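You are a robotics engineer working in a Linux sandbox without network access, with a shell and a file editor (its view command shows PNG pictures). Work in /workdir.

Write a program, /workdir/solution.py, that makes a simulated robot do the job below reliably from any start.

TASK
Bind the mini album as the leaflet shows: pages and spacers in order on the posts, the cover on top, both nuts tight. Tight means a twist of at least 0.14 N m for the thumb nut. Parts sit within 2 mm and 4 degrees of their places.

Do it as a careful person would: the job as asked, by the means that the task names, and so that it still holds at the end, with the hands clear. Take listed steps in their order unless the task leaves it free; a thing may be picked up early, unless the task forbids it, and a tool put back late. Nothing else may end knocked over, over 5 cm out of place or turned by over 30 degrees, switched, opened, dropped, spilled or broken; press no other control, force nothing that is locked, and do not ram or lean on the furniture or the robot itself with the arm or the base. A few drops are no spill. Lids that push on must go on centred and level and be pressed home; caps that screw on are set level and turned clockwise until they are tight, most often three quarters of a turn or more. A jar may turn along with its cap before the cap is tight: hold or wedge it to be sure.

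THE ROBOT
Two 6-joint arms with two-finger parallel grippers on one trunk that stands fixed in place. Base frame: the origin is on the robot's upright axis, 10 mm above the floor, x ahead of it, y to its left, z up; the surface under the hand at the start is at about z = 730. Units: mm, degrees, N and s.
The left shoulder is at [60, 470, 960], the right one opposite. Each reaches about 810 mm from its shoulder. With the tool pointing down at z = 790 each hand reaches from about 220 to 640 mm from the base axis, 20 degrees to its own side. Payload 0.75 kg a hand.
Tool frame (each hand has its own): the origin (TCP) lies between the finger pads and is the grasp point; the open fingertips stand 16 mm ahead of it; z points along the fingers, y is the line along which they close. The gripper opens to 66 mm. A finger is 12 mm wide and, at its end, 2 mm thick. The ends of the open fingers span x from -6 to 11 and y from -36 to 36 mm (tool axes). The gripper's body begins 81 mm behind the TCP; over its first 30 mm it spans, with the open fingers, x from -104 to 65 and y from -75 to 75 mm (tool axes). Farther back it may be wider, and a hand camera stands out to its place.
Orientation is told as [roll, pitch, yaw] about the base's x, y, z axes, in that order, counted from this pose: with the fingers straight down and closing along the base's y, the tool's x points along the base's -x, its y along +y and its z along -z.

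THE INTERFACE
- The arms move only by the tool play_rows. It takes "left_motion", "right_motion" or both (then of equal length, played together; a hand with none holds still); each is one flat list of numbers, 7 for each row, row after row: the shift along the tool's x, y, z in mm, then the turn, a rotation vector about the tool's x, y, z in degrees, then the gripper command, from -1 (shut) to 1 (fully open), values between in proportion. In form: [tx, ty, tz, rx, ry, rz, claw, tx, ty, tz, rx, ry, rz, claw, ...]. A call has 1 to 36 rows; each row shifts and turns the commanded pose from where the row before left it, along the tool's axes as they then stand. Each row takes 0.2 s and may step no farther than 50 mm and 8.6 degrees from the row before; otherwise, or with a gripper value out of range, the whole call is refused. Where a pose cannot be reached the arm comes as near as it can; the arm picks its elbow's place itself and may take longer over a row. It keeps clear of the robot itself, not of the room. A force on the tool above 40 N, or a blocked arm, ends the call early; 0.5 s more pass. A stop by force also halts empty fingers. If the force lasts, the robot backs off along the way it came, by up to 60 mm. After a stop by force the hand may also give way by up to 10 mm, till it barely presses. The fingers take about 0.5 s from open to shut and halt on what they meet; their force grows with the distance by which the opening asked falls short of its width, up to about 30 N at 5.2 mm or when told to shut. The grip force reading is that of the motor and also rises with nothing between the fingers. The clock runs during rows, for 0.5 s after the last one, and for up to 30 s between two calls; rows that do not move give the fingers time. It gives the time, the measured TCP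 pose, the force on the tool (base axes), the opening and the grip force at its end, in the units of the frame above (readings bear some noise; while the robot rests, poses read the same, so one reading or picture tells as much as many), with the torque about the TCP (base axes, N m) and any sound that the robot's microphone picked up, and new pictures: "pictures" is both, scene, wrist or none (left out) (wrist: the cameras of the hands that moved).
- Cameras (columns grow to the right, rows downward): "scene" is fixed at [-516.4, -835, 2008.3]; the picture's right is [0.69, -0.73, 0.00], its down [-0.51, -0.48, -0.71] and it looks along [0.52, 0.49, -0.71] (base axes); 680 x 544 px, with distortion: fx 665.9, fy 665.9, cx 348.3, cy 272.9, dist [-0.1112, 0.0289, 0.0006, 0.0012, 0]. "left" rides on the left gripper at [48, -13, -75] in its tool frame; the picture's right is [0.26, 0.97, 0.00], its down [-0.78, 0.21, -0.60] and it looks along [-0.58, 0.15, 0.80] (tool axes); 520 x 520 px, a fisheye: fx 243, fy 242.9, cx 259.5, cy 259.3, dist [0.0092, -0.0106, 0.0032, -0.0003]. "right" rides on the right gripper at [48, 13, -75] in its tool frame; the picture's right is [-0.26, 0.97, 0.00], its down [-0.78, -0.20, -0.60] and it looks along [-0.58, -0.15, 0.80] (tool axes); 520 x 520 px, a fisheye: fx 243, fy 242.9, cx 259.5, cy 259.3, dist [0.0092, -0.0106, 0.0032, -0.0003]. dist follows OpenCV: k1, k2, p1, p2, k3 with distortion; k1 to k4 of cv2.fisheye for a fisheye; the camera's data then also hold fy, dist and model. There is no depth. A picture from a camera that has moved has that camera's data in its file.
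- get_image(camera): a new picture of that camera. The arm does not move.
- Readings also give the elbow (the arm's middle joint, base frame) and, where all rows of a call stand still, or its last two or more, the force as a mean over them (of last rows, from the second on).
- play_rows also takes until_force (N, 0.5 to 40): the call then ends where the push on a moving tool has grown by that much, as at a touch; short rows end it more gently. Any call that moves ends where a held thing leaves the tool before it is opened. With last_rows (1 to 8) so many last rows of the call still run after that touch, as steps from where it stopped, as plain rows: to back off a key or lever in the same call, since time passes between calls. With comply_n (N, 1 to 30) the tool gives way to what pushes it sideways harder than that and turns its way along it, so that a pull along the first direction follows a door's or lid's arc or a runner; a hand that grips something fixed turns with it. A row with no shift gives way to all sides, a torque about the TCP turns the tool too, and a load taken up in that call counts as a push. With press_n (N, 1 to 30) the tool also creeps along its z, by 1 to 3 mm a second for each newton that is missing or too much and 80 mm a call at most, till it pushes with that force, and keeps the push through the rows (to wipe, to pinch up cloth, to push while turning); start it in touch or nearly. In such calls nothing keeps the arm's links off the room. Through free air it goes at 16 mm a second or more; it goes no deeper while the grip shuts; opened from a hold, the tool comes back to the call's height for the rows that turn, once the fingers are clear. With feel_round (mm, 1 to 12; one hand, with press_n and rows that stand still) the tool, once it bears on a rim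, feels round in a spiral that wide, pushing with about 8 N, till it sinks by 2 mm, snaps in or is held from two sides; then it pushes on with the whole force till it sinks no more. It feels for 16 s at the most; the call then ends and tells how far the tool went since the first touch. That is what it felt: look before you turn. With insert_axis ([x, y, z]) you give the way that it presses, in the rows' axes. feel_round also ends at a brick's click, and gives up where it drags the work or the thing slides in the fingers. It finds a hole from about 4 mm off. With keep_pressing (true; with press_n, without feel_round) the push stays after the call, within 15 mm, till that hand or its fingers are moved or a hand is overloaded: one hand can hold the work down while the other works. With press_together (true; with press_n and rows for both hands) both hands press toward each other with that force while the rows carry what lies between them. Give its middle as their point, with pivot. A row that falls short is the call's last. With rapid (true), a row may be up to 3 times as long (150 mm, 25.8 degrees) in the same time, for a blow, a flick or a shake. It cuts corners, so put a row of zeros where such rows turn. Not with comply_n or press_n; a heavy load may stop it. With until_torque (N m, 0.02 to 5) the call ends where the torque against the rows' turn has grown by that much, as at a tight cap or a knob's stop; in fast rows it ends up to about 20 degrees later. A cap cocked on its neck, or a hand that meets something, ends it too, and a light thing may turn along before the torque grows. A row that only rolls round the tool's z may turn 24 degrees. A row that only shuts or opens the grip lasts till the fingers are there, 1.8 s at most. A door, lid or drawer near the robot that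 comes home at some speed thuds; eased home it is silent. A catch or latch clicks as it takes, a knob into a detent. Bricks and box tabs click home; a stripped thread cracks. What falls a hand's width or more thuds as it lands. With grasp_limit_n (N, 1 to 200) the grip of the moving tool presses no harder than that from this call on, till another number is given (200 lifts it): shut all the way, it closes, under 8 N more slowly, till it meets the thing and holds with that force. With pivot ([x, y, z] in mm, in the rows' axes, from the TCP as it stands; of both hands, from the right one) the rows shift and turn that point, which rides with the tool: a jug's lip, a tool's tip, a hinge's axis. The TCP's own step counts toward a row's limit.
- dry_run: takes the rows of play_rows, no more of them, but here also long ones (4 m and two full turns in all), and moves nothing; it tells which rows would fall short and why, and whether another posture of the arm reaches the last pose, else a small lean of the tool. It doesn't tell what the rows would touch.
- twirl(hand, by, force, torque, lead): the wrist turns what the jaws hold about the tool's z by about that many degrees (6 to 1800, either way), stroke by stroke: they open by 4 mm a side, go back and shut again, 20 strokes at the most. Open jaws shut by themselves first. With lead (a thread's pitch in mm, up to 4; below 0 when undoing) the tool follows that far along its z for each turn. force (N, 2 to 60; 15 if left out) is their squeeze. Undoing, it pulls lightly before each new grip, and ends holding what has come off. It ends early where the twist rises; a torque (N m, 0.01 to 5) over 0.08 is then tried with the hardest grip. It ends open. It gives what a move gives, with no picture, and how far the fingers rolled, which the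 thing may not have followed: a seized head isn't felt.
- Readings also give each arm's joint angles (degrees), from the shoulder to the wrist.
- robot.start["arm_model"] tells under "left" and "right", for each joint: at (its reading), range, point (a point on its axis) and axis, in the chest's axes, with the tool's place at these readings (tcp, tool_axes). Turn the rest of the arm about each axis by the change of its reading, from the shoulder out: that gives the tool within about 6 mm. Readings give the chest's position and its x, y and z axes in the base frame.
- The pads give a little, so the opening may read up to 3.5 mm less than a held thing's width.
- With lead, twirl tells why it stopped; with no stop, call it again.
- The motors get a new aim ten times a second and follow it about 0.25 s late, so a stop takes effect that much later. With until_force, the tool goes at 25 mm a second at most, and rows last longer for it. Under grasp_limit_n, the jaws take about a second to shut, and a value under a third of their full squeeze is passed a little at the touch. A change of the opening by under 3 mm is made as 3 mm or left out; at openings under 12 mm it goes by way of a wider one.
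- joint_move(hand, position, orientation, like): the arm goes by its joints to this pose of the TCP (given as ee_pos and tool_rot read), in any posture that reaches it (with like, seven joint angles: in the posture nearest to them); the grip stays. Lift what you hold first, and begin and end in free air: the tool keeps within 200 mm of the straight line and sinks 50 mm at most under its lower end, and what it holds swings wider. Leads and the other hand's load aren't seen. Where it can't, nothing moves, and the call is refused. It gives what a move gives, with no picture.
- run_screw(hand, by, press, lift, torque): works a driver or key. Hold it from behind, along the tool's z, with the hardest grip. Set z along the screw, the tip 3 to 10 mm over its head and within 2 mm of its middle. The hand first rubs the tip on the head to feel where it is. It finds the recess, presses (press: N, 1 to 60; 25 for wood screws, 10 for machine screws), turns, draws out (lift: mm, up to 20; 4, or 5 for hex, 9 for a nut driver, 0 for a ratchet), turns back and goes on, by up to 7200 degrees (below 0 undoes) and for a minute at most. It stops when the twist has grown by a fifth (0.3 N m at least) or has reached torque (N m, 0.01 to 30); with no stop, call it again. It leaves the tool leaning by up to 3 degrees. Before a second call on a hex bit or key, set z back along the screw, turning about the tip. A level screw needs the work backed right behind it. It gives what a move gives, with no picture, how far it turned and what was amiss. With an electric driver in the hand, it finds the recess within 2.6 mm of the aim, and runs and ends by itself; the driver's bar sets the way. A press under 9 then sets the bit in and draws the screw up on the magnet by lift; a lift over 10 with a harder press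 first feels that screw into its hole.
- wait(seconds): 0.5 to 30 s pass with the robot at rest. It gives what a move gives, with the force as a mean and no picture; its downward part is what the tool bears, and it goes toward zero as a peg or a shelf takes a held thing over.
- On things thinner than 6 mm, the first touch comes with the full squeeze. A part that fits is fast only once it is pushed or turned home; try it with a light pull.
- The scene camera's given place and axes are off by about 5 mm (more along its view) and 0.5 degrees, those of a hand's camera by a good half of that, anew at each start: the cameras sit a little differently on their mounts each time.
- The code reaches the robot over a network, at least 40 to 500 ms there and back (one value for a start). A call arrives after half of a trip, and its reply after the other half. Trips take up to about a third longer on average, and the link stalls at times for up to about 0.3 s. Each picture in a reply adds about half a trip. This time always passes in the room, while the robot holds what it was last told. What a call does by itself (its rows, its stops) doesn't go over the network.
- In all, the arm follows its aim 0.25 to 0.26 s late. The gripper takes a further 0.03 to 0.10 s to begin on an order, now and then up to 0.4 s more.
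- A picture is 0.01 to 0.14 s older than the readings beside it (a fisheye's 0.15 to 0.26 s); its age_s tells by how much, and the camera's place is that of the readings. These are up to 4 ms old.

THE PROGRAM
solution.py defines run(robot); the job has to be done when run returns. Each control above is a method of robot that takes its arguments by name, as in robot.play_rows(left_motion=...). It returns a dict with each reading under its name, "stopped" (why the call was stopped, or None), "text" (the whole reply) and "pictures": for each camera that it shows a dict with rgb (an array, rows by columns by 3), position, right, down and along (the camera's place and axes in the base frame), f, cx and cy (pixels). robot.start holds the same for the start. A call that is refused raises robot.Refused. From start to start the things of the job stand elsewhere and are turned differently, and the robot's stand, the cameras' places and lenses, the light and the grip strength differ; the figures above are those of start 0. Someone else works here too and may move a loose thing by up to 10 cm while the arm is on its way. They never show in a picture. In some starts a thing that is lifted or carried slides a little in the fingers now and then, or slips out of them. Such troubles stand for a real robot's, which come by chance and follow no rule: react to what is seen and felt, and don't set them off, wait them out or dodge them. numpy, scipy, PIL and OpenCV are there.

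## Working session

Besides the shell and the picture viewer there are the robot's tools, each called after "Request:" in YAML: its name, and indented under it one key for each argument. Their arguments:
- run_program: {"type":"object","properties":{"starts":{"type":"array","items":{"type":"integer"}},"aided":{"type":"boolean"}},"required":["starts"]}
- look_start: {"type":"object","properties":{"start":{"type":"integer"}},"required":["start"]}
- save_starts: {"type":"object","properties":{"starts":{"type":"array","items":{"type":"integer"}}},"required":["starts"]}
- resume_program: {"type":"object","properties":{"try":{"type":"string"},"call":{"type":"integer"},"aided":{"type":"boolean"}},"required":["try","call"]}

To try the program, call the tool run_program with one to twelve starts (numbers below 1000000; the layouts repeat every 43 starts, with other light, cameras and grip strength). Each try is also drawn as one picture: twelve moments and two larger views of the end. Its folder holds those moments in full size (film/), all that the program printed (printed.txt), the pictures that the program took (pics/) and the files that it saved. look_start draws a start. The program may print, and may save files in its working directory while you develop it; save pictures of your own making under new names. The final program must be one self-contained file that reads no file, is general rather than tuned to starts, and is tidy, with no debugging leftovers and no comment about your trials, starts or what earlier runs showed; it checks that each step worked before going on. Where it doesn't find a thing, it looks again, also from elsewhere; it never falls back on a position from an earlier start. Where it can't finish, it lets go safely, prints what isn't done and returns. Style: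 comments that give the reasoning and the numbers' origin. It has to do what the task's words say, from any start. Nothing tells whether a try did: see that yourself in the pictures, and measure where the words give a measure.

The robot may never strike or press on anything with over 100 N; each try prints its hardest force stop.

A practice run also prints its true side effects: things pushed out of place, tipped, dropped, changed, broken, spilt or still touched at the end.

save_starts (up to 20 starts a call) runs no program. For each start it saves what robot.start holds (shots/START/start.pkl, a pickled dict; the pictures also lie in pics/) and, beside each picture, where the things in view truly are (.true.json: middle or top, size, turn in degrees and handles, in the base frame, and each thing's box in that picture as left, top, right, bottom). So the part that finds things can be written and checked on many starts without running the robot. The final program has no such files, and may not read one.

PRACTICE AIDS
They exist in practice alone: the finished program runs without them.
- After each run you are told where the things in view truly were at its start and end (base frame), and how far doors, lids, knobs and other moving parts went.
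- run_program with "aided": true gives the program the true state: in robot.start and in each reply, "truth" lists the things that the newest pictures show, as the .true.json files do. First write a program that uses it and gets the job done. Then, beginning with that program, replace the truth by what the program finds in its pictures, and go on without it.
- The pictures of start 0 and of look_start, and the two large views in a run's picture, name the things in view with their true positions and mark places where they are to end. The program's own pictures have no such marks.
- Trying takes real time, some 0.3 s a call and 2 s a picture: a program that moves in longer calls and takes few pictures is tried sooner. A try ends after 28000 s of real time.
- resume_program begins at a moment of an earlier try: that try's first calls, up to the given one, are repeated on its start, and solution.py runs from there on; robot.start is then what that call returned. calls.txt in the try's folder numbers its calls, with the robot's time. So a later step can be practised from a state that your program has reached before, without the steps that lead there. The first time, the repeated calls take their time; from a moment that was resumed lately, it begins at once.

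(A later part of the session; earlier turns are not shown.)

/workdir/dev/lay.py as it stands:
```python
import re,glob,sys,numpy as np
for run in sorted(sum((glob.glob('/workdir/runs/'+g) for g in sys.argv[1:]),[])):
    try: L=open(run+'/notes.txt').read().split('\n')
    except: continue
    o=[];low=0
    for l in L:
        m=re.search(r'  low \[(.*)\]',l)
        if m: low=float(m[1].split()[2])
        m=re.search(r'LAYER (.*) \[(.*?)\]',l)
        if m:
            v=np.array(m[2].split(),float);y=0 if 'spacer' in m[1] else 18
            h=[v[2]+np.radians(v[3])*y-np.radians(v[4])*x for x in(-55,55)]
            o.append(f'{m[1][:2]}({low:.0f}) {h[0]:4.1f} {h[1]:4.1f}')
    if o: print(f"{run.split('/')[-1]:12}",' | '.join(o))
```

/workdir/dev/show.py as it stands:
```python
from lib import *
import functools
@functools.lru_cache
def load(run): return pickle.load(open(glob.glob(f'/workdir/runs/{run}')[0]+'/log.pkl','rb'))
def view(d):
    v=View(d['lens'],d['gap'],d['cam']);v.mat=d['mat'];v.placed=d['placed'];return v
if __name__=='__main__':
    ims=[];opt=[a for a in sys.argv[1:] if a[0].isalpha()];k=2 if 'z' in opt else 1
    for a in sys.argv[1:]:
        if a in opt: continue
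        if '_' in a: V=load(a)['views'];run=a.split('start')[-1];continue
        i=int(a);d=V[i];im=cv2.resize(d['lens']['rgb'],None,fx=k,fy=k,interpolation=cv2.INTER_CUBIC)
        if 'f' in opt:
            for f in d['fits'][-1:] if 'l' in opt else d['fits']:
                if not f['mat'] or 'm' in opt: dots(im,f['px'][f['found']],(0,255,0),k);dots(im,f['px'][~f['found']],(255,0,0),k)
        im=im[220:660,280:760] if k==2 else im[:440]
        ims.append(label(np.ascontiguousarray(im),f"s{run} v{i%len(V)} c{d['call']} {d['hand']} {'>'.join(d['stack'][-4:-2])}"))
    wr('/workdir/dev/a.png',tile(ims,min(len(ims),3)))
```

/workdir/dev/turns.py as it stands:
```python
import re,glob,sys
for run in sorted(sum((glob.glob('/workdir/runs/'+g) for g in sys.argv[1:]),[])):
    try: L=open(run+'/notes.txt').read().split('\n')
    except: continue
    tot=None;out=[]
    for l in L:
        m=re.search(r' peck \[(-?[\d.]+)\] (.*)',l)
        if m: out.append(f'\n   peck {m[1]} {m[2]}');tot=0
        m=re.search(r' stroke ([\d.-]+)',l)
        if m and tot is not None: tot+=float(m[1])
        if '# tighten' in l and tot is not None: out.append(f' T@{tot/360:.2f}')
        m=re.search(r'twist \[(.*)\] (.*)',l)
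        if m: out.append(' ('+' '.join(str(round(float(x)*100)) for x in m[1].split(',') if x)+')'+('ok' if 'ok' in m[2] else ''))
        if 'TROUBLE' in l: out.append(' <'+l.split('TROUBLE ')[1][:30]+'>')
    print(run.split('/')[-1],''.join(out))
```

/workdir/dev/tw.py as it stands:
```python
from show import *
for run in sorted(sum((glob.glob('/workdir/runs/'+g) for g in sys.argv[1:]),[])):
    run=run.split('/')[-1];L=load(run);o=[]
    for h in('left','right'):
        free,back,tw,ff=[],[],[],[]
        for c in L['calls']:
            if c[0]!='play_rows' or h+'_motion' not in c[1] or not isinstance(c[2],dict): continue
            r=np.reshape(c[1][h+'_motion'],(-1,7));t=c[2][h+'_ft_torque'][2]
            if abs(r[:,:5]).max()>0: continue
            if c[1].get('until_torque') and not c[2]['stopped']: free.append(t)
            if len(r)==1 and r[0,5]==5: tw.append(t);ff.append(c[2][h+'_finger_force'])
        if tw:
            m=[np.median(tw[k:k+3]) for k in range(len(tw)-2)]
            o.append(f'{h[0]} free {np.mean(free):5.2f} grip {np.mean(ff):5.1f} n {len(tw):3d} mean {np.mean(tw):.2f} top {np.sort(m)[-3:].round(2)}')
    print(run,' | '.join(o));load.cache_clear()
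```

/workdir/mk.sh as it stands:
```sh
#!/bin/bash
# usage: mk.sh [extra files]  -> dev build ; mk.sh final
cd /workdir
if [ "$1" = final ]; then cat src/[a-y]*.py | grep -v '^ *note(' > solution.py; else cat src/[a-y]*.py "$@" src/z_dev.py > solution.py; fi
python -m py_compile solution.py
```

Request:
run_program:
  starts: [62,63,64,65,66,67,68,69,70,71,72,100]

```text
start 62: the program ran to its end; ended at 619 s after 307 calls; force stops 0; side effects: none; picture: runs/057_start62/film.png
truly, at the start (base frame, mm): album back cover middle [280.0, 12.0, 766.0], turned 86.0 degrees; album page middle [503.0, -102.0, 762.0], turned -92.0 degrees; spacer strip middle [349.0, 313.0, 761.0], turned -92.0 degrees; album page middle [425.0, 311.0, 762.0], turned -92.0 degrees; spacer strip middle [337.0, -97.0, 761.0], turned -92.0 degrees; album page middle [515.0, 308.0, 761.0], turned -92.0 degrees; album front cover middle [416.0, -99.0, 761.0], turned -92.0 degrees; thumb nut middle [297.0, 178.0, 758.0], turned -91.0 degrees; thumb nut middle [603.0, 105.0, 749.0], turned 121.0 degrees; album project board middle [403.0, 106.0, 751.0], turned -92.0 degrees
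truly, at the end (base frame, mm): album back cover middle [264.0, 1.0, 766.0], turned -96.0 degrees; album page middle [260.0, 1.0, 757.0], turned -96.0 degrees; spacer strip middle [282.0, -1.0, 765.0], turned -96.0 degrees; album page middle [260.0, 1.0, 763.0], turned -96.0 degrees; spacer strip middle [282.0, -1.0, 759.0], turned -96.0 degrees; album page middle [260.0, 1.0, 768.0], turned -96.0 degrees; album front cover middle [264.0, 1.0, 771.0], turned -96.0 degrees; thumb nut middle [288.0, 54.0, 779.0], turned -111.0 degrees; thumb nut middle [276.0, -55.0, 779.0], turned 106.0 degrees; tree layer middle [502.0, -469.0, 801.0], turned -92.0 degrees; battery light bar middle [456.0, -468.0, 759.0], turned -92.0 degrees; scalloped mount middle [550.0, -471.0, 801.0], turned -92.0 degrees; grass layer middle [601.0, -473.0, 801.0], turned -92.0 degrees; sky layer middle [646.0, -474.0, 801.0], turned -92.0 degrees; album project board middle [403.0, 106.0, 751.0], turned -92.0 degrees; light box case middle [520.0, -675.0, 804.0], turned -92.0 degrees
The album is bound and both nuts are tight.

start 63: the program ran to its end; ended at 643 s after 305 calls; force stops 0; side effects: none; picture: runs/057_start63/film.png
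truly, at the start (base frame, mm): album back cover middle [460.0, -43.0, 779.0], turned -99.0 degrees; album page middle [476.0, -252.0, 767.0], turned -99.0 degrees; spacer strip middle [372.0, 178.0, 765.0], turned -99.0 degrees; album page middle [448.0, 167.0, 767.0], turned -99.0 degrees; spacer strip middle [311.0, -227.0, 765.0], turned -99.0 degrees; album page middle [537.0, 153.0, 765.0], turned -99.0 degrees; album front cover middle [390.0, -239.0, 765.0], turned -99.0 degrees; thumb nut middle [585.0, -122.0, 754.0], turned 60.0 degrees; thumb nut middle [306.0, 249.0, 763.0], turned -176.0 degrees; album project board middle [401.0, -34.0, 755.0], turned -99.0 degrees
truly, at the end (base frame, mm): album back cover middle [281.0, -10.0, 771.0], turned -100.0 degrees; album page middle [277.0, -10.0, 762.0], turned -100.0 degrees; spacer strip middle [299.0, -14.0, 769.0], turned -100.0 degrees; album page middle [277.0, -10.0, 768.0], turned -100.0 degrees; spacer strip middle [299.0, -14.0, 763.0], turned -100.0 degrees; album page middle [277.0, -10.0, 773.0], turned -100.0 degrees; album front cover middle [281.0, -11.0, 776.0], turned -100.0 degrees; thumb nut middle [309.0, 41.0, 784.0], turned 151.0 degrees; tree layer middle [443.0, -636.0, 806.0], turned -99.0 degrees; battery light bar middle [397.0, -629.0, 764.0], turned -99.0 degrees; scalloped mount middle [490.0, -643.0, 806.0], turned -99.0 degrees; grass layer middle [541.0, -651.0, 806.0], turned -99.0 degrees; sky layer middle [585.0, -658.0, 806.0], turned -99.0 degrees; album project board middle [401.0, -33.0, 755.0], turned -99.0 degrees
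The album is bound and both nuts are tight.

start 64: the program ran to its end; ended at 680 s after 322 calls; force stops 0; side effects: none; picture: runs/057_start64/film.png
truly, at the start (base frame, mm): album back cover middle [506.0, -33.0, 779.0], turned -89.0 degrees; album page middle [557.0, -237.0, 767.0], turned -89.0 degrees; spacer strip middle [381.0, 169.0, 765.0], turned -89.0 degrees; album page middle [458.0, 171.0, 767.0], turned -89.0 degrees; spacer strip middle [391.0, -240.0, 765.0], turned -89.0 degrees; album page middle [548.0, 173.0, 765.0], turned -89.0 degrees; album front cover middle [470.0, -239.0, 765.0], turned -89.0 degrees; thumb nut middle [381.0, -119.0, 763.0], turned 159.0 degrees; thumb nut middle [313.0, -109.0, 763.0], turned 157.0 degrees; album project board middle [446.0, -34.0, 755.0], turned -89.0 degrees; tree layer middle [564.0, -621.0, 806.0], turned -90.0 degrees
truly, at the end (base frame, mm): album back cover middle [316.0, 3.0, 771.0], turned -89.0 degrees; album page middle [312.0, 3.0, 762.0], turned -89.0 degrees; album page middle [313.0, 3.0, 768.0], turned -89.0 degrees; album page middle [312.0, 3.0, 773.0], turned -89.0 degrees; album front cover middle [316.0, 3.0, 776.0], turned -89.0 degrees; thumb nut middle [335.0, -52.0, 784.0], turned -154.0 degrees; thumb nut middle [333.0, 58.0, 784.0], turned 152.0 degrees; battery light bar middle [517.0, -621.0, 764.0], turned -90.0 degrees; tree layer middle [564.0, -621.0, 806.0], turned -90.0 degrees; scalloped mount middle [612.0, -621.0, 806.0], turned -90.0 degrees; grass layer middle [663.0, -621.0, 806.0], turned -90.0 degrees; album project board middle [446.0, -34.0, 755.0], turned -89.0 degrees
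The album is bound and both nuts are tight.

start 65: the program ran to its end; ended at 731 s after 308 calls; force stops 0; side effects: none; picture: runs/057_start65/film.png
truly, at the start (base frame, mm): album back cover middle [336.0, 73.0, 769.0], turned -110.0 degrees; album page middle [527.0, -154.0, 765.0], turned -105.0 degrees; spacer strip middle [469.0, 284.0, 763.0], turned -105.0 degrees; album page middle [543.0, 265.0, 765.0], turned -105.0 degrees; spacer strip middle [366.0, -112.0, 763.0], turned -105.0 degrees; album page middle [630.0, 242.0, 763.0], turned -105.0 degrees; album front cover middle [443.0, -133.0, 763.0], turned -105.0 degrees; thumb nut middle [444.0, -26.0, 760.0], turned 77.0 degrees; thumb nut middle [695.0, 217.0, 754.0], turned -154.0 degrees; album project board middle [475.0, 71.0, 753.0], turned -105.0 degrees; album leaflet middle [749.0, -122.0, 877.0], turned -106.0 degrees
truly, at the end (base frame, mm): album back cover middle [320.0, -2.0, 769.0], turned -106.0 degrees; album page middle [317.0, -1.0, 760.0], turned -107.0 degrees; spacer strip middle [338.0, -8.0, 767.0], turned -106.0 degrees; album page middle [317.0, -1.0, 766.0], turned -106.0 degrees; spacer strip middle [337.0, -7.0, 761.0], turned -107.0 degrees; album page middle [317.0, -1.0, 770.0], turned -107.0 degrees; album front cover middle [321.0, -2.0, 773.0], turned -107.0 degrees; thumb nut middle [322.0, -60.0, 781.0], turned 93.0 degrees; thumb nut middle [353.0, 45.0, 781.0], turned 101.0 degrees; tree layer middle [462.0, -521.0, 804.0], turned -104.0 degrees; battery light bar middle [416.0, -509.0, 762.0], turned -104.0 degrees; scalloped mount middle [508.0, -532.0, 804.0], turned -104.0 degrees; grass layer middle [558.0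, -544.0, 804.0], turned -104.0 degrees; sky layer middle [601.0, -555.0, 804.0], turned -104.0 degrees; light box case middle [436.0, -725.0, 807.0], turned -104.0 degrees; album project board middle [475.0, 71.0, 753.0], turned -105.0 degrees
The album is bound and both nuts are tight.

start 66: the program ran to its end; ended at 680 s after 354 calls; force stops 0; side effects: none; picture: runs/057_start66/film.png
truly, at the start (base frame, mm): album back cover middle [455.0, 59.0, 772.0], turned -99.0 degrees; album page middle [469.0, -151.0, 760.0], turned -99.0 degrees; spacer strip middle [368.0, 280.0, 758.0], turned -99.0 degrees; album page middle [444.0, 268.0, 760.0], turned -99.0 degrees; spacer strip middle [305.0, -125.0, 758.0], turned -99.0 degrees; album page middle [532.0, 254.0, 758.0], turned -99.0 degrees; album front cover middle [384.0, -138.0, 758.0], turned -99.0 degrees; thumb nut middle [329.0, 247.0, 755.0], turned -131.0 degrees; thumb nut middle [275.0, -39.0, 755.0], turned -168.0 degrees; album project board middle [396.0, 68.0, 748.0], turned -99.0 degrees; album leaflet middle [742.0, 65.0, 872.0], turned -85.0 degrees
truly, at the end (base frame, mm): album back cover middle [257.0, 1.0, 764.0], turned -102.0 degrees; album page middle [254.0, 2.0, 754.0], turned -102.0 degrees; spacer strip middle [275.0, -3.0, 762.0], turned -102.0 degrees; album page middle [254.0, 1.0, 761.0], turned -103.0 degrees; album page middle [254.0, 2.0, 765.0], turned -102.0 degrees; album front cover middle [257.0, 0.0, 768.0], turned -102.0 degrees; thumb nut middle [286.0, 51.0, 776.0], turned -168.0 degrees; thumb nut middle [263.0, -57.0, 776.0], turned 178.0 degrees; tree layer middle [439.0, -523.0, 798.0], turned -99.0 degrees;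 battery light bar middle [393.0, -516.0, 756.0], turned -99.0 degrees; scalloped mount middle [486.0, -531.0, 799.0], turned -99.0 degrees; grass layer middle [536.0, -539.0, 799.0], turned -99.0 degrees; sky layer middle [581.0, -546.0, 798.0], turned -99.0 degrees; album project board middle [396.0, 68.0, 748.0], turned -99.0 degrees; light box case middle [431.0, -730.0, 801.0], turned -99.0 degrees
Trying again: the right arm was stopped (stopped in row 8 (right hand): the held thing left the tool).
The album is bound and both nuts are tight.

start 67: the program ran to its end; ended at 683 s after 309 calls; force stops 0; side effects: none; picture: runs/057_start67/film.png
truly, at the start (base frame, mm): album back cover middle [507.0, -37.0, 776.0], turned -90.0 degrees; album page middle [552.0, -242.0, 764.0], turned -90.0 degrees; spacer strip middle [388.0, 169.0, 762.0], turned -90.0 degrees; album page middle [464.0, 169.0, 764.0], turned -90.0 degrees; spacer strip middle [386.0, -241.0, 762.0], turned -90.0 degrees; album page middle [554.0, 168.0, 762.0], turned -90.0 degrees; album front cover middle [466.0, -241.0, 762.0], turned -90.0 degrees; thumb nut middle [316.0, 7.0, 759.0], turned 161.0 degrees; thumb nut middle [422.0, -114.0, 759.0], turned 76.0 degrees; album project board middle [447.0, -36.0, 752.0], turned -90.0 degrees
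truly, at the end (base frame, mm): album back cover middle [324.0, 7.0, 768.0], turned -90.0 degrees; album page middle [320.0, 8.0, 759.0], turned -90.0 degrees; album page middle [321.0, 8.0, 765.0], turned -90.0 degrees; album page middle [320.0, 8.0, 769.0], turned -89.0 degrees; album front cover middle [324.0, 7.0, 772.0], turned -89.0 degrees; thumb nut middle [342.0, -47.0, 780.0], turned 175.0 degrees; thumb nut middle [342.0, 63.0, 780.0], turned -103.0 degrees; battery light bar middle [529.0, -613.0, 761.0], turned -91.0 degrees; tree layer middle [575.0, -613.0, 803.0], turned -91.0 degrees; scalloped mount middle [623.0, -614.0, 803.0], turned -91.0 degrees; album project board middle [447.0, -36.0, 752.0], turned -90.0 degrees; grass layer middle [674.0, -614.0, 803.0], turned -91.0 degrees
Trying again: a nut is not where it was.
Trying again: the right arm was stopped (stopped in row 7 (right hand): the held thing left the tool).
The album is bound and both nuts are tight.

start 68: the program ran to its end; ended at 766 s after 359 calls; force stops 0; side effects: none; picture: runs/057_start68/film.png
truly, at the start (base frame, mm): album back cover middle [478.0, 155.0, 777.0], turned -81.0 degrees; album page middle [556.0, -40.0, 765.0], turned -81.0 degrees; spacer strip middle [328.0, 339.0, 763.0], turned -81.0 degrees; album page middle [403.0, 351.0, 765.0], turned -81.0 degrees; spacer strip middle [392.0, -66.0, 763.0], turned -81.0 degrees; album page middle [492.0, 365.0, 763.0], turned -81.0 degrees; album front cover middle [471.0, -54.0, 763.0], turned -81.0 degrees; thumb nut middle [343.0, 49.0, 761.0], turned 52.0 degrees; thumb nut middle [311.0, 98.0, 761.0], turned -113.0 degrees; album project board middle [419.0, 145.0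, 753.0], turned -81.0 degrees
truly, at the end (base frame, mm): album back cover middle [317.0, -14.0, 769.0], turned -89.0 degrees; album page middle [314.0, -15.0, 760.0], turned -90.0 degrees; spacer strip middle [335.0, -15.0, 767.0], turned -89.0 degrees; album page middle [314.0, -15.0, 766.0], turned -90.0 degrees; spacer strip middle [336.0, -15.0, 761.0], turned -89.0 degrees; album page middle [314.0, -15.0, 771.0], turned -90.0 degrees; album front cover middle [317.0, -15.0, 774.0], turned -90.0 degrees; thumb nut middle [335.0, 41.0, 782.0], turned 37.0 degrees; thumb nut middle [336.0, -69.0, 782.0], turned 160.0 degrees; battery light bar middle [565.0, -422.0, 762.0], turned -79.0 degrees; tree layer middle [611.0, -413.0, 804.0], turned -79.0 degrees; album project board middle [419.0, 146.0, 753.0], turned -81.0 degrees; scalloped mount middle [658.0, -405.0, 804.0], turned -79.0 degrees; grass layer middle [708.0, -395.0, 804.0], turned -79.0 degrees; light box case middle [672.0, -611.0, 807.0], turned -79.0 degrees; sky layer middle [752.0, -387.0, 804.0], turned -79.0 degrees
Trying again: the thumb nut is not where it was.
Trying again: a nut is not where it was.
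The album is bound and both nuts are tight.

start 69: the program ran to its end; ended at 677 s after 336 calls; force stops 0; side effects: none; picture: runs/057_start69/film.png
truly, at the start (base frame, mm): album back cover middle [479.0, -82.0, 777.0], turned -101.0 degrees; album page middle [486.0, -292.0, 765.0], turned -101.0 degrees; spacer strip middle [400.0, 142.0, 763.0], turned -101.0 degrees; album page middle [475.0, 128.0, 765.0], turned -101.0 degrees; spacer strip middle [323.0, -261.0, 763.0], turned -101.0 degrees; album page middle [564.0, 111.0, 763.0], turned -101.0 degrees; album front cover middle [401.0, -276.0, 763.0], turned -101.0 degrees; thumb nut middle [302.0, -125.0, 760.0], turned 18.0 degrees; thumb nut middle [353.0, 33.0, 760.0], turned -105.0 degrees; album project board middle [420.0, -71.0, 753.0], turned -101.0 degrees; album leaflet middle [753.0, -117.0, 877.0], turned -89.0 degrees
truly, at the end (base frame, mm): album back cover middle [306.0, -8.0, 769.0], turned -105.0 degrees; album page middle [302.0, -7.0, 760.0], turned -105.0 degrees; spacer strip middle [324.0, -12.0, 767.0], turned -104.0 degrees; album page middle [302.0, -7.0, 766.0], turned -105.0 degrees; spacer strip middle [323.0, -13.0, 761.0], turned -105.0 degrees; album page middle [303.0, -7.0, 770.0], turned -105.0 degrees; album front cover middle [306.0, -8.0, 773.0], turned -105.0 degrees; thumb nut middle [337.0, 41.0, 781.0], turned -70.0 degrees; thumb nut middle [310.0, -66.0, 781.0], turned -100.0 degrees; tree layer middle [448.0, -660.0, 804.0], turned -97.0 degrees; battery light bar middle [402.0, -655.0, 762.0], turned -97.0 degrees; scalloped mount middle [495.0, -666.0, 804.0], turned -97.0 degrees; grass layer middle [546.0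, -672.0, 804.0], turned -97.0 degrees; album project board middle [420.0, -70.0, 753.0], turned -101.0 degrees; sky layer middle [591.0, -678.0, 804.0], turned -97.0 degrees
Trying again: the thumb nut is not where it was.
Trying again: a nut is not where it was.
The album is bound and both nuts are tight.

start 70: the program ran to its end; ended at 692 s after 368 calls; force stops 0; side effects: none; picture: runs/057_start70/film.png
truly, at the start (base frame, mm): album back cover middle [340.0, 195.0, 771.0], turned -90.0 degrees; album page middle [548.0, -239.0, 767.0], turned -95.0 degrees; spacer strip middle [419.0, 184.0, 765.0], turned -95.0 degrees; album page middle [495.0, 177.0, 767.0], turned -95.0 degrees; spacer strip middle [382.0, -224.0, 765.0], turned -95.0 degrees; album page middle [585.0, 169.0, 765.0], turned -95.0 degrees; album front cover middle [462.0, -231.0, 765.0], turned -95.0 degrees; thumb nut middle [375.0, 61.0, 763.0], turned 142.0 degrees; thumb nut middle [606.0, -226.0, 763.0], turned 172.0 degrees; album project board middle [460.0, -25.0, 755.0], turned -95.0 degrees
truly, at the end (base frame, mm): album back cover middle [338.0, -3.0, 771.0], turned -98.0 degrees; album page middle [334.0, -3.0, 762.0], turned -97.0 degrees; spacer strip middle [356.0, -6.0, 769.0], turned -98.0 degrees; album page middle [334.0, -3.0, 768.0], turned -98.0 degrees; spacer strip middle [356.0, -5.0, 763.0], turned -97.0 degrees; album page middle [335.0, -3.0, 773.0], turned -97.0 degrees; album front cover middle [338.0, -3.0, 775.0], turned -98.0 degrees; thumb nut middle [363.0, 49.0, 784.0], turned 119.0 degrees; thumb nut middle [349.0, -60.0, 784.0], turned 46.0 degrees; battery light bar middle [518.0, -615.0, 764.0],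 turned -93.0 degrees; tree layer middle [564.0, -618.0, 806.0], turned -93.0 degrees; scalloped mount middle [612.0, -620.0, 806.0], turned -93.0 degrees; grass layer middle [663.0, -623.0, 806.0], turned -93.0 degrees; album project board middle [460.0, -25.0, 755.0], turned -95.0 degrees
Trying again: the left arm was stopped (stopped in row 5 (left hand): the held thing left the tool).
The album is bound and both nuts are tight.

start 71: the program ran to its end; ended at 725 s after 367 calls; force stops 0; side effects: none; picture: runs/057_start71/film.png
truly, at the start (base frame, mm): album back cover middle [507.0, 26.0, 782.0], turned -100.0 degrees; album page middle [518.0, -183.0, 770.0], turned -100.0 degrees; spacer strip middle [422.0, 248.0, 768.0], turned -100.0 degrees; album page middle [498.0, 236.0, 770.0], turned -100.0 degrees; spacer strip middle [354.0, -156.0, 768.0], turned -100.0 degrees; album page middle [586.0, 221.0, 768.0], turned -100.0 degrees; album front cover middle [433.0, -169.0, 768.0], turned -100.0 degrees; thumb nut middle [310.0, -30.0, 766.0], turned -104.0 degrees; thumb nut middle [353.0, 118.0, 766.0], turned 110.0 degrees; album project board middle [447.0, 36.0, 758.0], turned -100.0 degrees
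truly, at the end (base frame, mm): album back cover middle [308.0, 3.0, 774.0], turned -101.0 degrees; album page middle [304.0, 3.0, 765.0], turned -101.0 degrees; spacer strip middle [325.0, -1.0, 772.0], turned -101.0 degrees; album page middle [304.0, 3.0, 771.0], turned -101.0 degrees; spacer strip middle [325.0, -1.0, 766.0], turned -101.0 degrees; album page middle [305.0, 3.0, 776.0], turned -101.0 degrees; album front cover middle [308.0, 2.0, 779.0], turned -101.0 degrees; thumb nut middle [315.0, -55.0, 787.0], turned -93.0 degrees; thumb nut middle [336.0, 53.0, 787.0], turned 57.0 degrees; battery light bar middle [463.0, -548.0, 767.0], turned -96.0 degrees; tree layer middle [510.0, -552.0, 809.0], turned -96.0 degrees; scalloped mount middle [557.0, -557.0, 809.0], turned -96.0 degrees; grass layer middle [608.0, -562.0, 809.0], turned -96.0 degrees; sky layer middle [653.0, -566.0, 809.0], turned -96.0 degrees; album project board middle [447.0, 37.0, 758.0], turned -100.0 degrees; light box case middle [514.0, -759.0, 812.0], turned -96.0 degrees
The album is bound and both nuts are tight.

start 72: the program ran to its end; ended at 836 s after 367 calls; force stops 0; side effects: none; picture: runs/057_start72/film.png
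truly, at the start (base frame, mm): album back cover middle [473.0, -1.0, 780.0], turned -104.0 degrees; album page middle [470.0, -211.0, 768.0], turned -104.0 degrees; spacer strip middle [406.0, 227.0, 766.0], turned -104.0 degrees; album page middle [480.0, 208.0, 768.0], turned -104.0 degrees; spacer strip middle [308.0, -172.0, 766.0], turned -104.0 degrees; album page middle [567.0, 187.0, 766.0], turned -104.0 degrees; album front cover middle [386.0, -191.0, 766.0], turned -104.0 degrees; thumb nut middle [291.0, -81.0, 763.0], turned 3.0 degrees; thumb nut middle [293.0, 56.0, 763.0], turned -67.0 degrees; album project board middle [415.0, 13.0, 756.0], turned -104.0 degrees
truly, at the end (base frame, mm): album back cover middle [290.0, 4.0, 772.0], turned -109.0 degrees; album page middle [287.0, 5.0, 763.0], turned -109.0 degrees; spacer strip middle [307.0, -1.0, 770.0], turned -109.0 degrees; album page middle [287.0, 6.0, 769.0], turned -109.0 degrees; spacer strip middle [307.0, -2.0, 764.0], turned -108.0 degrees; album page middle [287.0, 5.0, 773.0], turned -109.0 degrees; album front cover middle [290.0, 4.0, 776.0], turned -109.0 degrees; thumb nut middle [290.0, -54.0, 784.0], turned 0.0 degrees; thumb nut middle [325.0, 50.0, 784.0], turned -90.0 degrees; tree layer middle [414.0, -576.0, 807.0], turned -102.0 degrees; battery light bar middle [368.0, -567.0, 765.0], turned -102.0 degrees; scalloped mount middle [461.0, -586.0, 807.0], turned -102.0 degrees; grass layer middle [511.0, -597.0, 807.0], turned -102.0 degrees; sky layer middle [555.0, -607.0, 807.0], turned -102.0 degrees; light box case middle [395.0, -782.0, 810.0], turned -102.0 degrees; album project board middle [415.0, 13.0, 756.0], turned -104.0 degrees
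The album is bound and both nuts are tight.

start 100: the program ran to its end; ended at 710 s after 336 calls; force stops 0; side effects: none; picture: runs/057_start100/film.png
truly, at the start (base frame, mm): album back cover middle [509.0, 50.0, 770.0], turned -93.0 degrees; album page middle [544.0, -157.0, 757.0], turned -93.0 degrees; spacer strip middle [401.0, 261.0, 756.0], turned -93.0 degrees; album page middle [477.0, 257.0, 757.0], turned -93.0 degrees; spacer strip middle [378.0, -148.0, 756.0], turned -93.0 degrees; album page middle [567.0, 252.0, 756.0], turned -93.0 degrees; album front cover middle [458.0, -152.0, 756.0], turned -93.0 degrees; thumb nut middle [655.0, 52.0, 744.0], turned 110.0 degrees; thumb nut middle [319.0, 225.0, 753.0], turned -143.0 degrees; album project board middle [449.0, 53.0, 746.0], turned -93.0 degrees
truly, at the end (base frame, mm): album back cover middle [324.0, -2.0, 762.0], turned -95.0 degrees; album page middle [321.0, -1.0, 752.0], turned -95.0 degrees; spacer strip middle [342.0, -3.0, 760.0], turned -95.0 degrees; album page middle [321.0, -2.0, 758.0], turned -95.0 degrees; spacer strip middle [342.0, -3.0, 754.0], turned -95.0 degrees; album page middle [321.0, -2.0, 763.0], turned -95.0 degrees; album front cover middle [325.0, -1.0, 766.0], turned -95.0 degrees; thumb nut middle [338.0, -58.0, 774.0], turned 68.0 degrees; thumb nut middle [347.0, 52.0, 774.0], turned 174.0 degrees; battery light bar middle [495.0, -535.0, 754.0], turned -93.0 degrees; tree layer middle [542.0, -538.0, 796.0], turned -93.0 degrees; scalloped mount middle [590.0, -540.0, 796.0], turned -93.0 degrees; grass layer middle [641.0, -543.0, 796.0], turned -93.0 degrees; sky layer middle [686.0, -546.0, 796.0], turned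 -93.0 degrees; album project board middle [450.0, 53.0, 746.0], turned -93.0 degrees; light box case middle [555.0, -744.0, 799.0], turned -93.0 degrees
The album is bound and both nuts are tight.
```

```bash
cd /workdir/dev && python show.py 057_start63 -1 z && python turns.py '057_*' | sed 's/peck \S* \[[^]]*\]//' | cut -c1-170; python tw.py '057*' | cut -c1-150; python lay.py '057*' | cut -c1-190
```

```text
057_start100 
    T@6.07 (7 10 19 21 23 22 24 28 25 16) (17)ok
    T@5.98 (21 13 26 15 7 5 2 3 27 22) T@6.00 (-1 9 17 29 25 28)ok
057_start62 
    T@5.92 (12 10 13 13 11 16 16 13 11 13) (14 9 12 17 17 16 17 16 19 16) (23 10 9 7 2 5 27 27)ok
    T@5.97 (8 11 16 17 22 21 31 26)ok
057_start63 
    T@5.91 (9 19 15 14 14 15 19 20 22 19) (23 26 28)ok
    T@5.91 (9 16 14 23 18 19 25 27 25 25) (15)ok
057_start64 
    T@5.89 (13 12 14 13 14 16 14 19 18 18) (20 20 15 10 8 11 23 23 29 30)ok
    T@5.94 (16 13 15 17 22 17 14 11 7 13) (9 23 33 28)ok
057_start65 
    T@5.87 (16 16 10 11 13 19 17 24 26 33)ok
    T@5.91 (9 8 -4 17 19 22 24 26 33)ok
057_start66  <the right arm was stopped (sto>
    T@5.91 (13 25 19 22 17 7 16 19 15 27) (24 29 29)ok
    T@5.96 (19 15 25 24 15 19 19 20 24 20) (20 26 28)ok
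057_start67  <a nut is not where it was ['ru> <the right arm was stopped (sto>
    T@6.19 (13 15 12 17 20 17 18 26 22 31)ok
    T@5.93 (15 9 13 9 13 18 15 21 24 22) (24 29 25)ok
057_start68  <the thumb nut is not where it > <a nut is not where it was ['ru>
    T@5.86 (21 18 21 21 24 28 28)ok
    T@6.28 (20 14 14 19 15 7 15 14 15 19) (26 13 17 24 21 32 33)ok
057_start69  <the thumb nut is not where it > <a nut is not where it was ['ru>
   
    T@5.88 (7 5 17 12 11 20 21 21 16 20) (18 10 10 11 1 13 19 24 21 30) (18)ok
    T@6.07 (6 5 3 11 16 20 21 23 29 28)ok
057_start70  <the left arm was stopped (stop>
    T@5.93 (10 11 16 17 16 17 20 18 13 16) (11 9 8 11 16 26 11 15 21 27) (17 12 13 12 13 10 17 20 16 18) (27)ok
    T@6.37 (4 -6 13 15 17 18 25 26 27)ok
057_start71 
    T@5.88 (13 13 13 12 19 18 21 22 25 20) (22 21 21 19 15 9 8 3 3 16) (22 34 37)ok
    T@5.97 (26 22 17 16 10 9 6 14 18 19) (34 17 34)ok
057_start72 
    T@5.88 (17 18 16 17 19 21 21 16 19 12) (9 16 17 21 20 28 20 22 12 8) (11 11 13 22 24 26)ok
    T@6.05 (14 12 3 -3 4 19 18 22 26 30)ok
057_start100 l free  0.03 grip  32.9 n  11 mean 0.19 top [0.24 0.25 0.25] | r free  0.03 grip  33.0 n  16 mean 0.15 top [0.22 0.25 0.28]
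057_start62 l free  0.06 grip  20.0 n  28 mean 0.14 top [0.17 0.19 0.27] | r free  0.04 grip  20.0 n   8 mean 0.19 top [0.21 0.22 0.26]
057_start63 l free  0.05 grip  25.1 n  13 mean 0.19 top [0.22 0.23 0.26] | r free  0.01 grip  24.9 n  11 mean 0.20 top [0.25 0.25 0.25]
057_start64 l free  0.02 grip  24.0 n  20 mean 0.17 top [0.23 0.23 0.29] | r free  0.06 grip  23.9 n  14 mean 0.17 top [0.17 0.23 0.28]
057_start65 l free  0.08 grip  33.1 n  10 mean 0.18 top [0.19 0.24 0.26] | r free  0.01 grip  33.0 n   9 mean 0.17 top [0.22 0.24 0.26]
057_start66 l free  0.04 grip  31.1 n  13 mean 0.20 top [0.24 0.27 0.29] | r free  0.03 grip  31.0 n  13 mean 0.21 top [0.24 0.24 0.26]
057_start67 l free  0.04 grip  33.0 n  10 mean 0.19 top [0.18 0.22 0.26] | r free  0.04 grip  32.8 n  13 mean 0.18 top [0.24 0.24 0.25]
057_start68 l free  0.02 grip  33.0 n   7 mean 0.23 top [0.21 0.24 0.28] | r free  0.02 grip  33.1 n  17 mean 0.19 top [0.21 0.24 0.32]
057_start69 l free  0.05 grip  22.8 n  21 mean 0.15 top [0.21 0.21 0.24] | r free -0.00 grip  22.8 n  10 mean 0.16 top [0.21 0.23 0.28]
057_start70 l free  0.06 grip  23.0 n  31 mean 0.16 top [0.18 0.21 0.21] | r free  0.04 grip  23.1 n   9 mean 0.15 top [0.18 0.25 0.26]
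057_start71 l free  0.04 grip  26.1 n  23 mean 0.18 top [0.22 0.22 0.34] | r free  0.05 grip  25.9 n  13 mean 0.19 top [0.19 0.22 0.34]
057_start72 l free  0.07 grip  28.8 n  26 mean 0.18 top [0.22 0.22 0.24] | r free  0.06 grip  29.0 n  10 mean 0.14 top [0.19 0.22 0.26]
057_start100 bl(3) -0.1 -0.1 | fi(4) -0.0 -0.1 | ye(-0)  0.5  0.5 | se(3)  0.1  0.5 | gr(4)  5.0  5.1 | gr(4)  0.2  0.5 | fr(4)  0.4  0.7
057_start62  bl(6)  0.0 -0.1 | fi(3)  0.2  0.3 | ye(4)  0.1  0.3 | se(2)  0.1  0.1 | gr(5)  0.1  0.2 | fr(4)  1.7  2.0 | fr(4)  1.5  1.9 | fr(4)  0.3  0.9
057_start63  bl(3)  0.2 -0.1 | fi(3) -0.0  0.3 | ye(4)  0.5  0.5 | se(5)  0.7  0.5 | gr(4)  5.0  5.0 | gr(4)  0.3  0.1 | fr(4)  1.7  1.9 | fr(4)  0.2  0.6
057_start64  bl(2)  0.1 -0.0 | fi(2)  0.2 -1.3 | ye(4)  0.5  0.6 | se(4)  0.1  0.1 | gr(5)  0.3  0.4 | fr(4)  2.6  3.0 | fr(4)  0.6  0.5
057_start65  bl(3)  0.0 -0.0 | fi(4)  0.0 -0.0 | ye(7)  0.2  0.3 | se(4)  0.5  0.2 | gr(7)  4.6  4.8 | gr(7)  0.2  0.2 | fr(4)  1.4  1.8 | fr(4) -0.1  0.2
057_start66  bl(0)  0.1  0.4 | fi(5) -0.1  0.7 | ye(-0)  0.4  0.4 | se(4) -0.0  0.5 | gr(4)  0.3  0.4 | fr(3)  1.7  2.1 | fr(3)  1.7  1.7 | fr(3)  0.5  0.5
057_start67  bl(4)  0.1 -0.1 | fi(4)  0.3  0.3 | ye(3)  0.3  0.3 | se(3)  0.5  0.5 | gr(1)  0.2  0.4 | fr(4)  1.5  1.8 | fr(4)  0.2  0.4
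057_start68  bl(8)  0.5  0.1 | fi(2)  0.0  0.0 | ye(5)  0.2  0.3 | se(3)  0.1  0.1 | gr(5)  4.6  4.7 | gr(5) -0.0 -0.1 | fr(5)  2.2  2.9 | fr(5)  0.3  1.0 | fr(5) -0.3  0.4
057_start69  bl(4)  0.2  0.2 | fi(2)  0.1  0.1 | ye(6)  0.5  0.5 | se(4)  0.1  0.2 | gr(5)  0.2  0.5 | fr(3)  0.5  0.9 | fr(3)  0.3  0.8
057_start70  bl(8)  0.1 -0.2 | fi(3)  0.1 -0.1 | ye(1)  0.2  0.4 | se(5)  0.2  0.2 | gr(8)  0.0  0.3 | fr(4)  1.6  1.7 | fr(4)  0.3  0.6
057_start71  bl(4)  0.2  0.0 | fi(3) -0.0 -0.0 | ye(3)  0.7  0.7 | se(6)  0.7  0.9 | se(6)  0.4  0.5 | gr(9)  2.9  5.2 | gr(9)  0.2  0.0 | fr(7)  2.3  2.9 | fr(7)  0.4  1.3 | fr(7)  0.5  1.3
057_start72  bl(4)  0.1 -0.0 | fi(5)  0.3 -0.1 | ye(6) 11.4  9.4 | ye(6)  0.2  0.3 | se(4)  0.1  0.1 | gr(4)  5.0  5.2 | gr(4)  4.9  5.2 | gr(4)  0.1  0.5 | fr(3)  1.8  2.0 | fr(3)  0.1  0.5
```

View /workdir/dev/a.png

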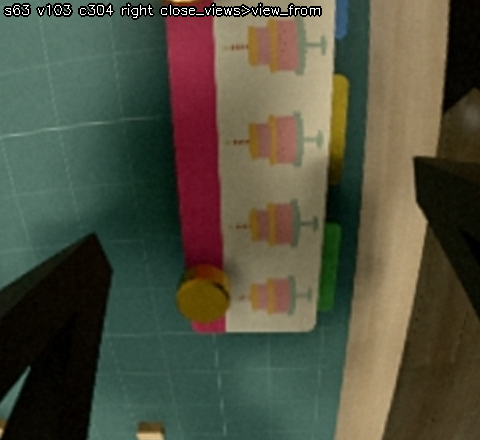

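```bash
cd /workdir && ./mk.sh final && wc -l solution.py && awk 'length>120' solution.py; grep -n -i "note\|trial\|earlier\|open(\|pickle\|truth" solution.py; python -m pyflakes solution.py 2>&1 | head; sed -n 1,32p solution.py; tail -100 solution.py; cp solution.py dev/final_a.txt
```

```text
2143 solution.py
python3.13: No module named pyflakes
"""Binds the mini album: pages and spacers in order on the posts, the cover on top, both nuts tight.

The arms' readings are some degrees off, while a hole has under a millimetre of play on its post.
So all places are taken relative to the cutting mat, whose grid the hand cameras see, and each
picture also refines a model of the arm's errors.

1. Each hand finds how its camera sits, where the mat lies, and the parts on it.
2. The back cover is laid where both hands can work upright over it.
3. Each layer is taken by its edges, measured in the fingers, threaded on and seen to lie flat.
4. Each nut is stood upright if need be, set on its post, run down and tightened, while the other
   hand holds the album still.

A step that fails raises Trouble.  The hands then let go, look anew for what may have been dropped
or moved, and go on from there.
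"""

from copy import copy
from functools import lru_cache, partial
from itertools import chain, product

import cv2
import numpy as np
from scipy.ndimage import gaussian_filter1d, map_coordinates
from scipy.optimize import linprog
from scipy.spatial.transform import Rotation

inv, norm = np.linalg.inv, np.linalg.norm
UP = np.array([0.0, 0.0, 1.0])


# ---------------------------------------------------------------- poses (4 x 4; mm, degrees)



class Job(Binder):
    """The steps in their order, taken up again after a trouble."""

    def undone(self):
        nuts = 2 - sum(nut.tight for nut in self.nuts_on)
        return ([f"the {part.name} is not on the posts" for part in self.parts if part not in self.seats]
                + [f"{nuts} of the 2 nuts not tight"] * (nuts > 0))

    def work(self):
        if len(self.layers) == 1 and not self.on_posts(self.parts[1]):
            self.lay_back_cover()
        for part in self.parts:
            if part not in self.seats:
                if not self.covers_album(part):
                    self.return_album()
                self.add_layer(part)
                self.setbacks = 0
        for arm in self.arms:
            if not (self.nut_on(arm) and self.nut_on(arm).tight):
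                self.return_album()
                self.add_nut(arm)
                self.setbacks = 0
        self.check_album()

    def check_album(self):
        """See the album, and each nut that should be on it."""
        views = [self.search_album()]
        for nut in self.nuts_on:
            place = nut.pose
            if not any(self.locate(view, nut) and apart(nut.pose, place) < 4
                       for view in chain(views, self.close_views(nut.middle, 50, (45, -45)))):
                nut.tight = False
                del self.seats[nut]
                raise Trouble("a nut is not on its post")

    def let_go(self):
        """Free both hands and lift them.  What is still held goes back to where it was taken."""
        for arm in self.arms:
            if arm.held and arm.gap < arm.held_gap - 5:
                lost, arm.held = arm.held, None
                lost.pose = levelled(lost.pose, height_at(self.relief([lost]), lost.pose[:3, 3]))
            if not arm.held:
                if arm.claw < -0.9 and arm.gap > 2:
                    arm.grip(arm.gap + 12)
                if lift_for(arm.tip) > 1:
                    arm.move(raised(arm.tip, lift_for(arm.tip)), step=15)
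        for arm in self.arms:
            if arm.held:
                arm.other.park()
                try:
                    if apart(arm.tip, arm.taken_at) > 10:
                        arm.travel(raised(arm.taken_at, 25), step=25)
                    arm.move(raised(arm.taken_at, 2), step=8, free=False)
                finally:
                    self.release(arm)

    def recover(self):
        """Look anew for what the next step needs."""
        self.let_go()
        due = self.sites and next((part for part in self.parts if part not in self.seats), None)
        view = due and self.search(due)
        if due and self.covers_album(due):
            self.look_under(due, view)
        elif len(self.layers) == 1:
            self.search(self.back)
        else:
            self.check_album()
        if len(self.nuts) < 2:
            self.search_nuts()


def run(robot):
    job, surveyed, trouble = Job(robot), False, None
    for _ in range(5 * ATTEMPTS):
        try:
            if surveyed:
                job.recover()
            else:
                job.survey()
            surveyed = True
            job.work()
            trouble = None
            break
        except (Trouble, robot.Refused) as error:
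            trouble, job.setbacks = error, job.setbacks + 1
            if job.setbacks == ATTEMPTS:
                break
            print(f"Trying again: {error}.")
    try:
        job.let_go()
        for arm in job.arms:
            arm.park()
    except (Trouble, robot.Refused) as error:
        print(f"The hands could not be drawn back: {error}.")
    if trouble:
        print("Not done:", "; ".join(job.undone() + [str(trouble)]) + ".")
    else:
        print("The album is bound and both nuts are tight.")
```

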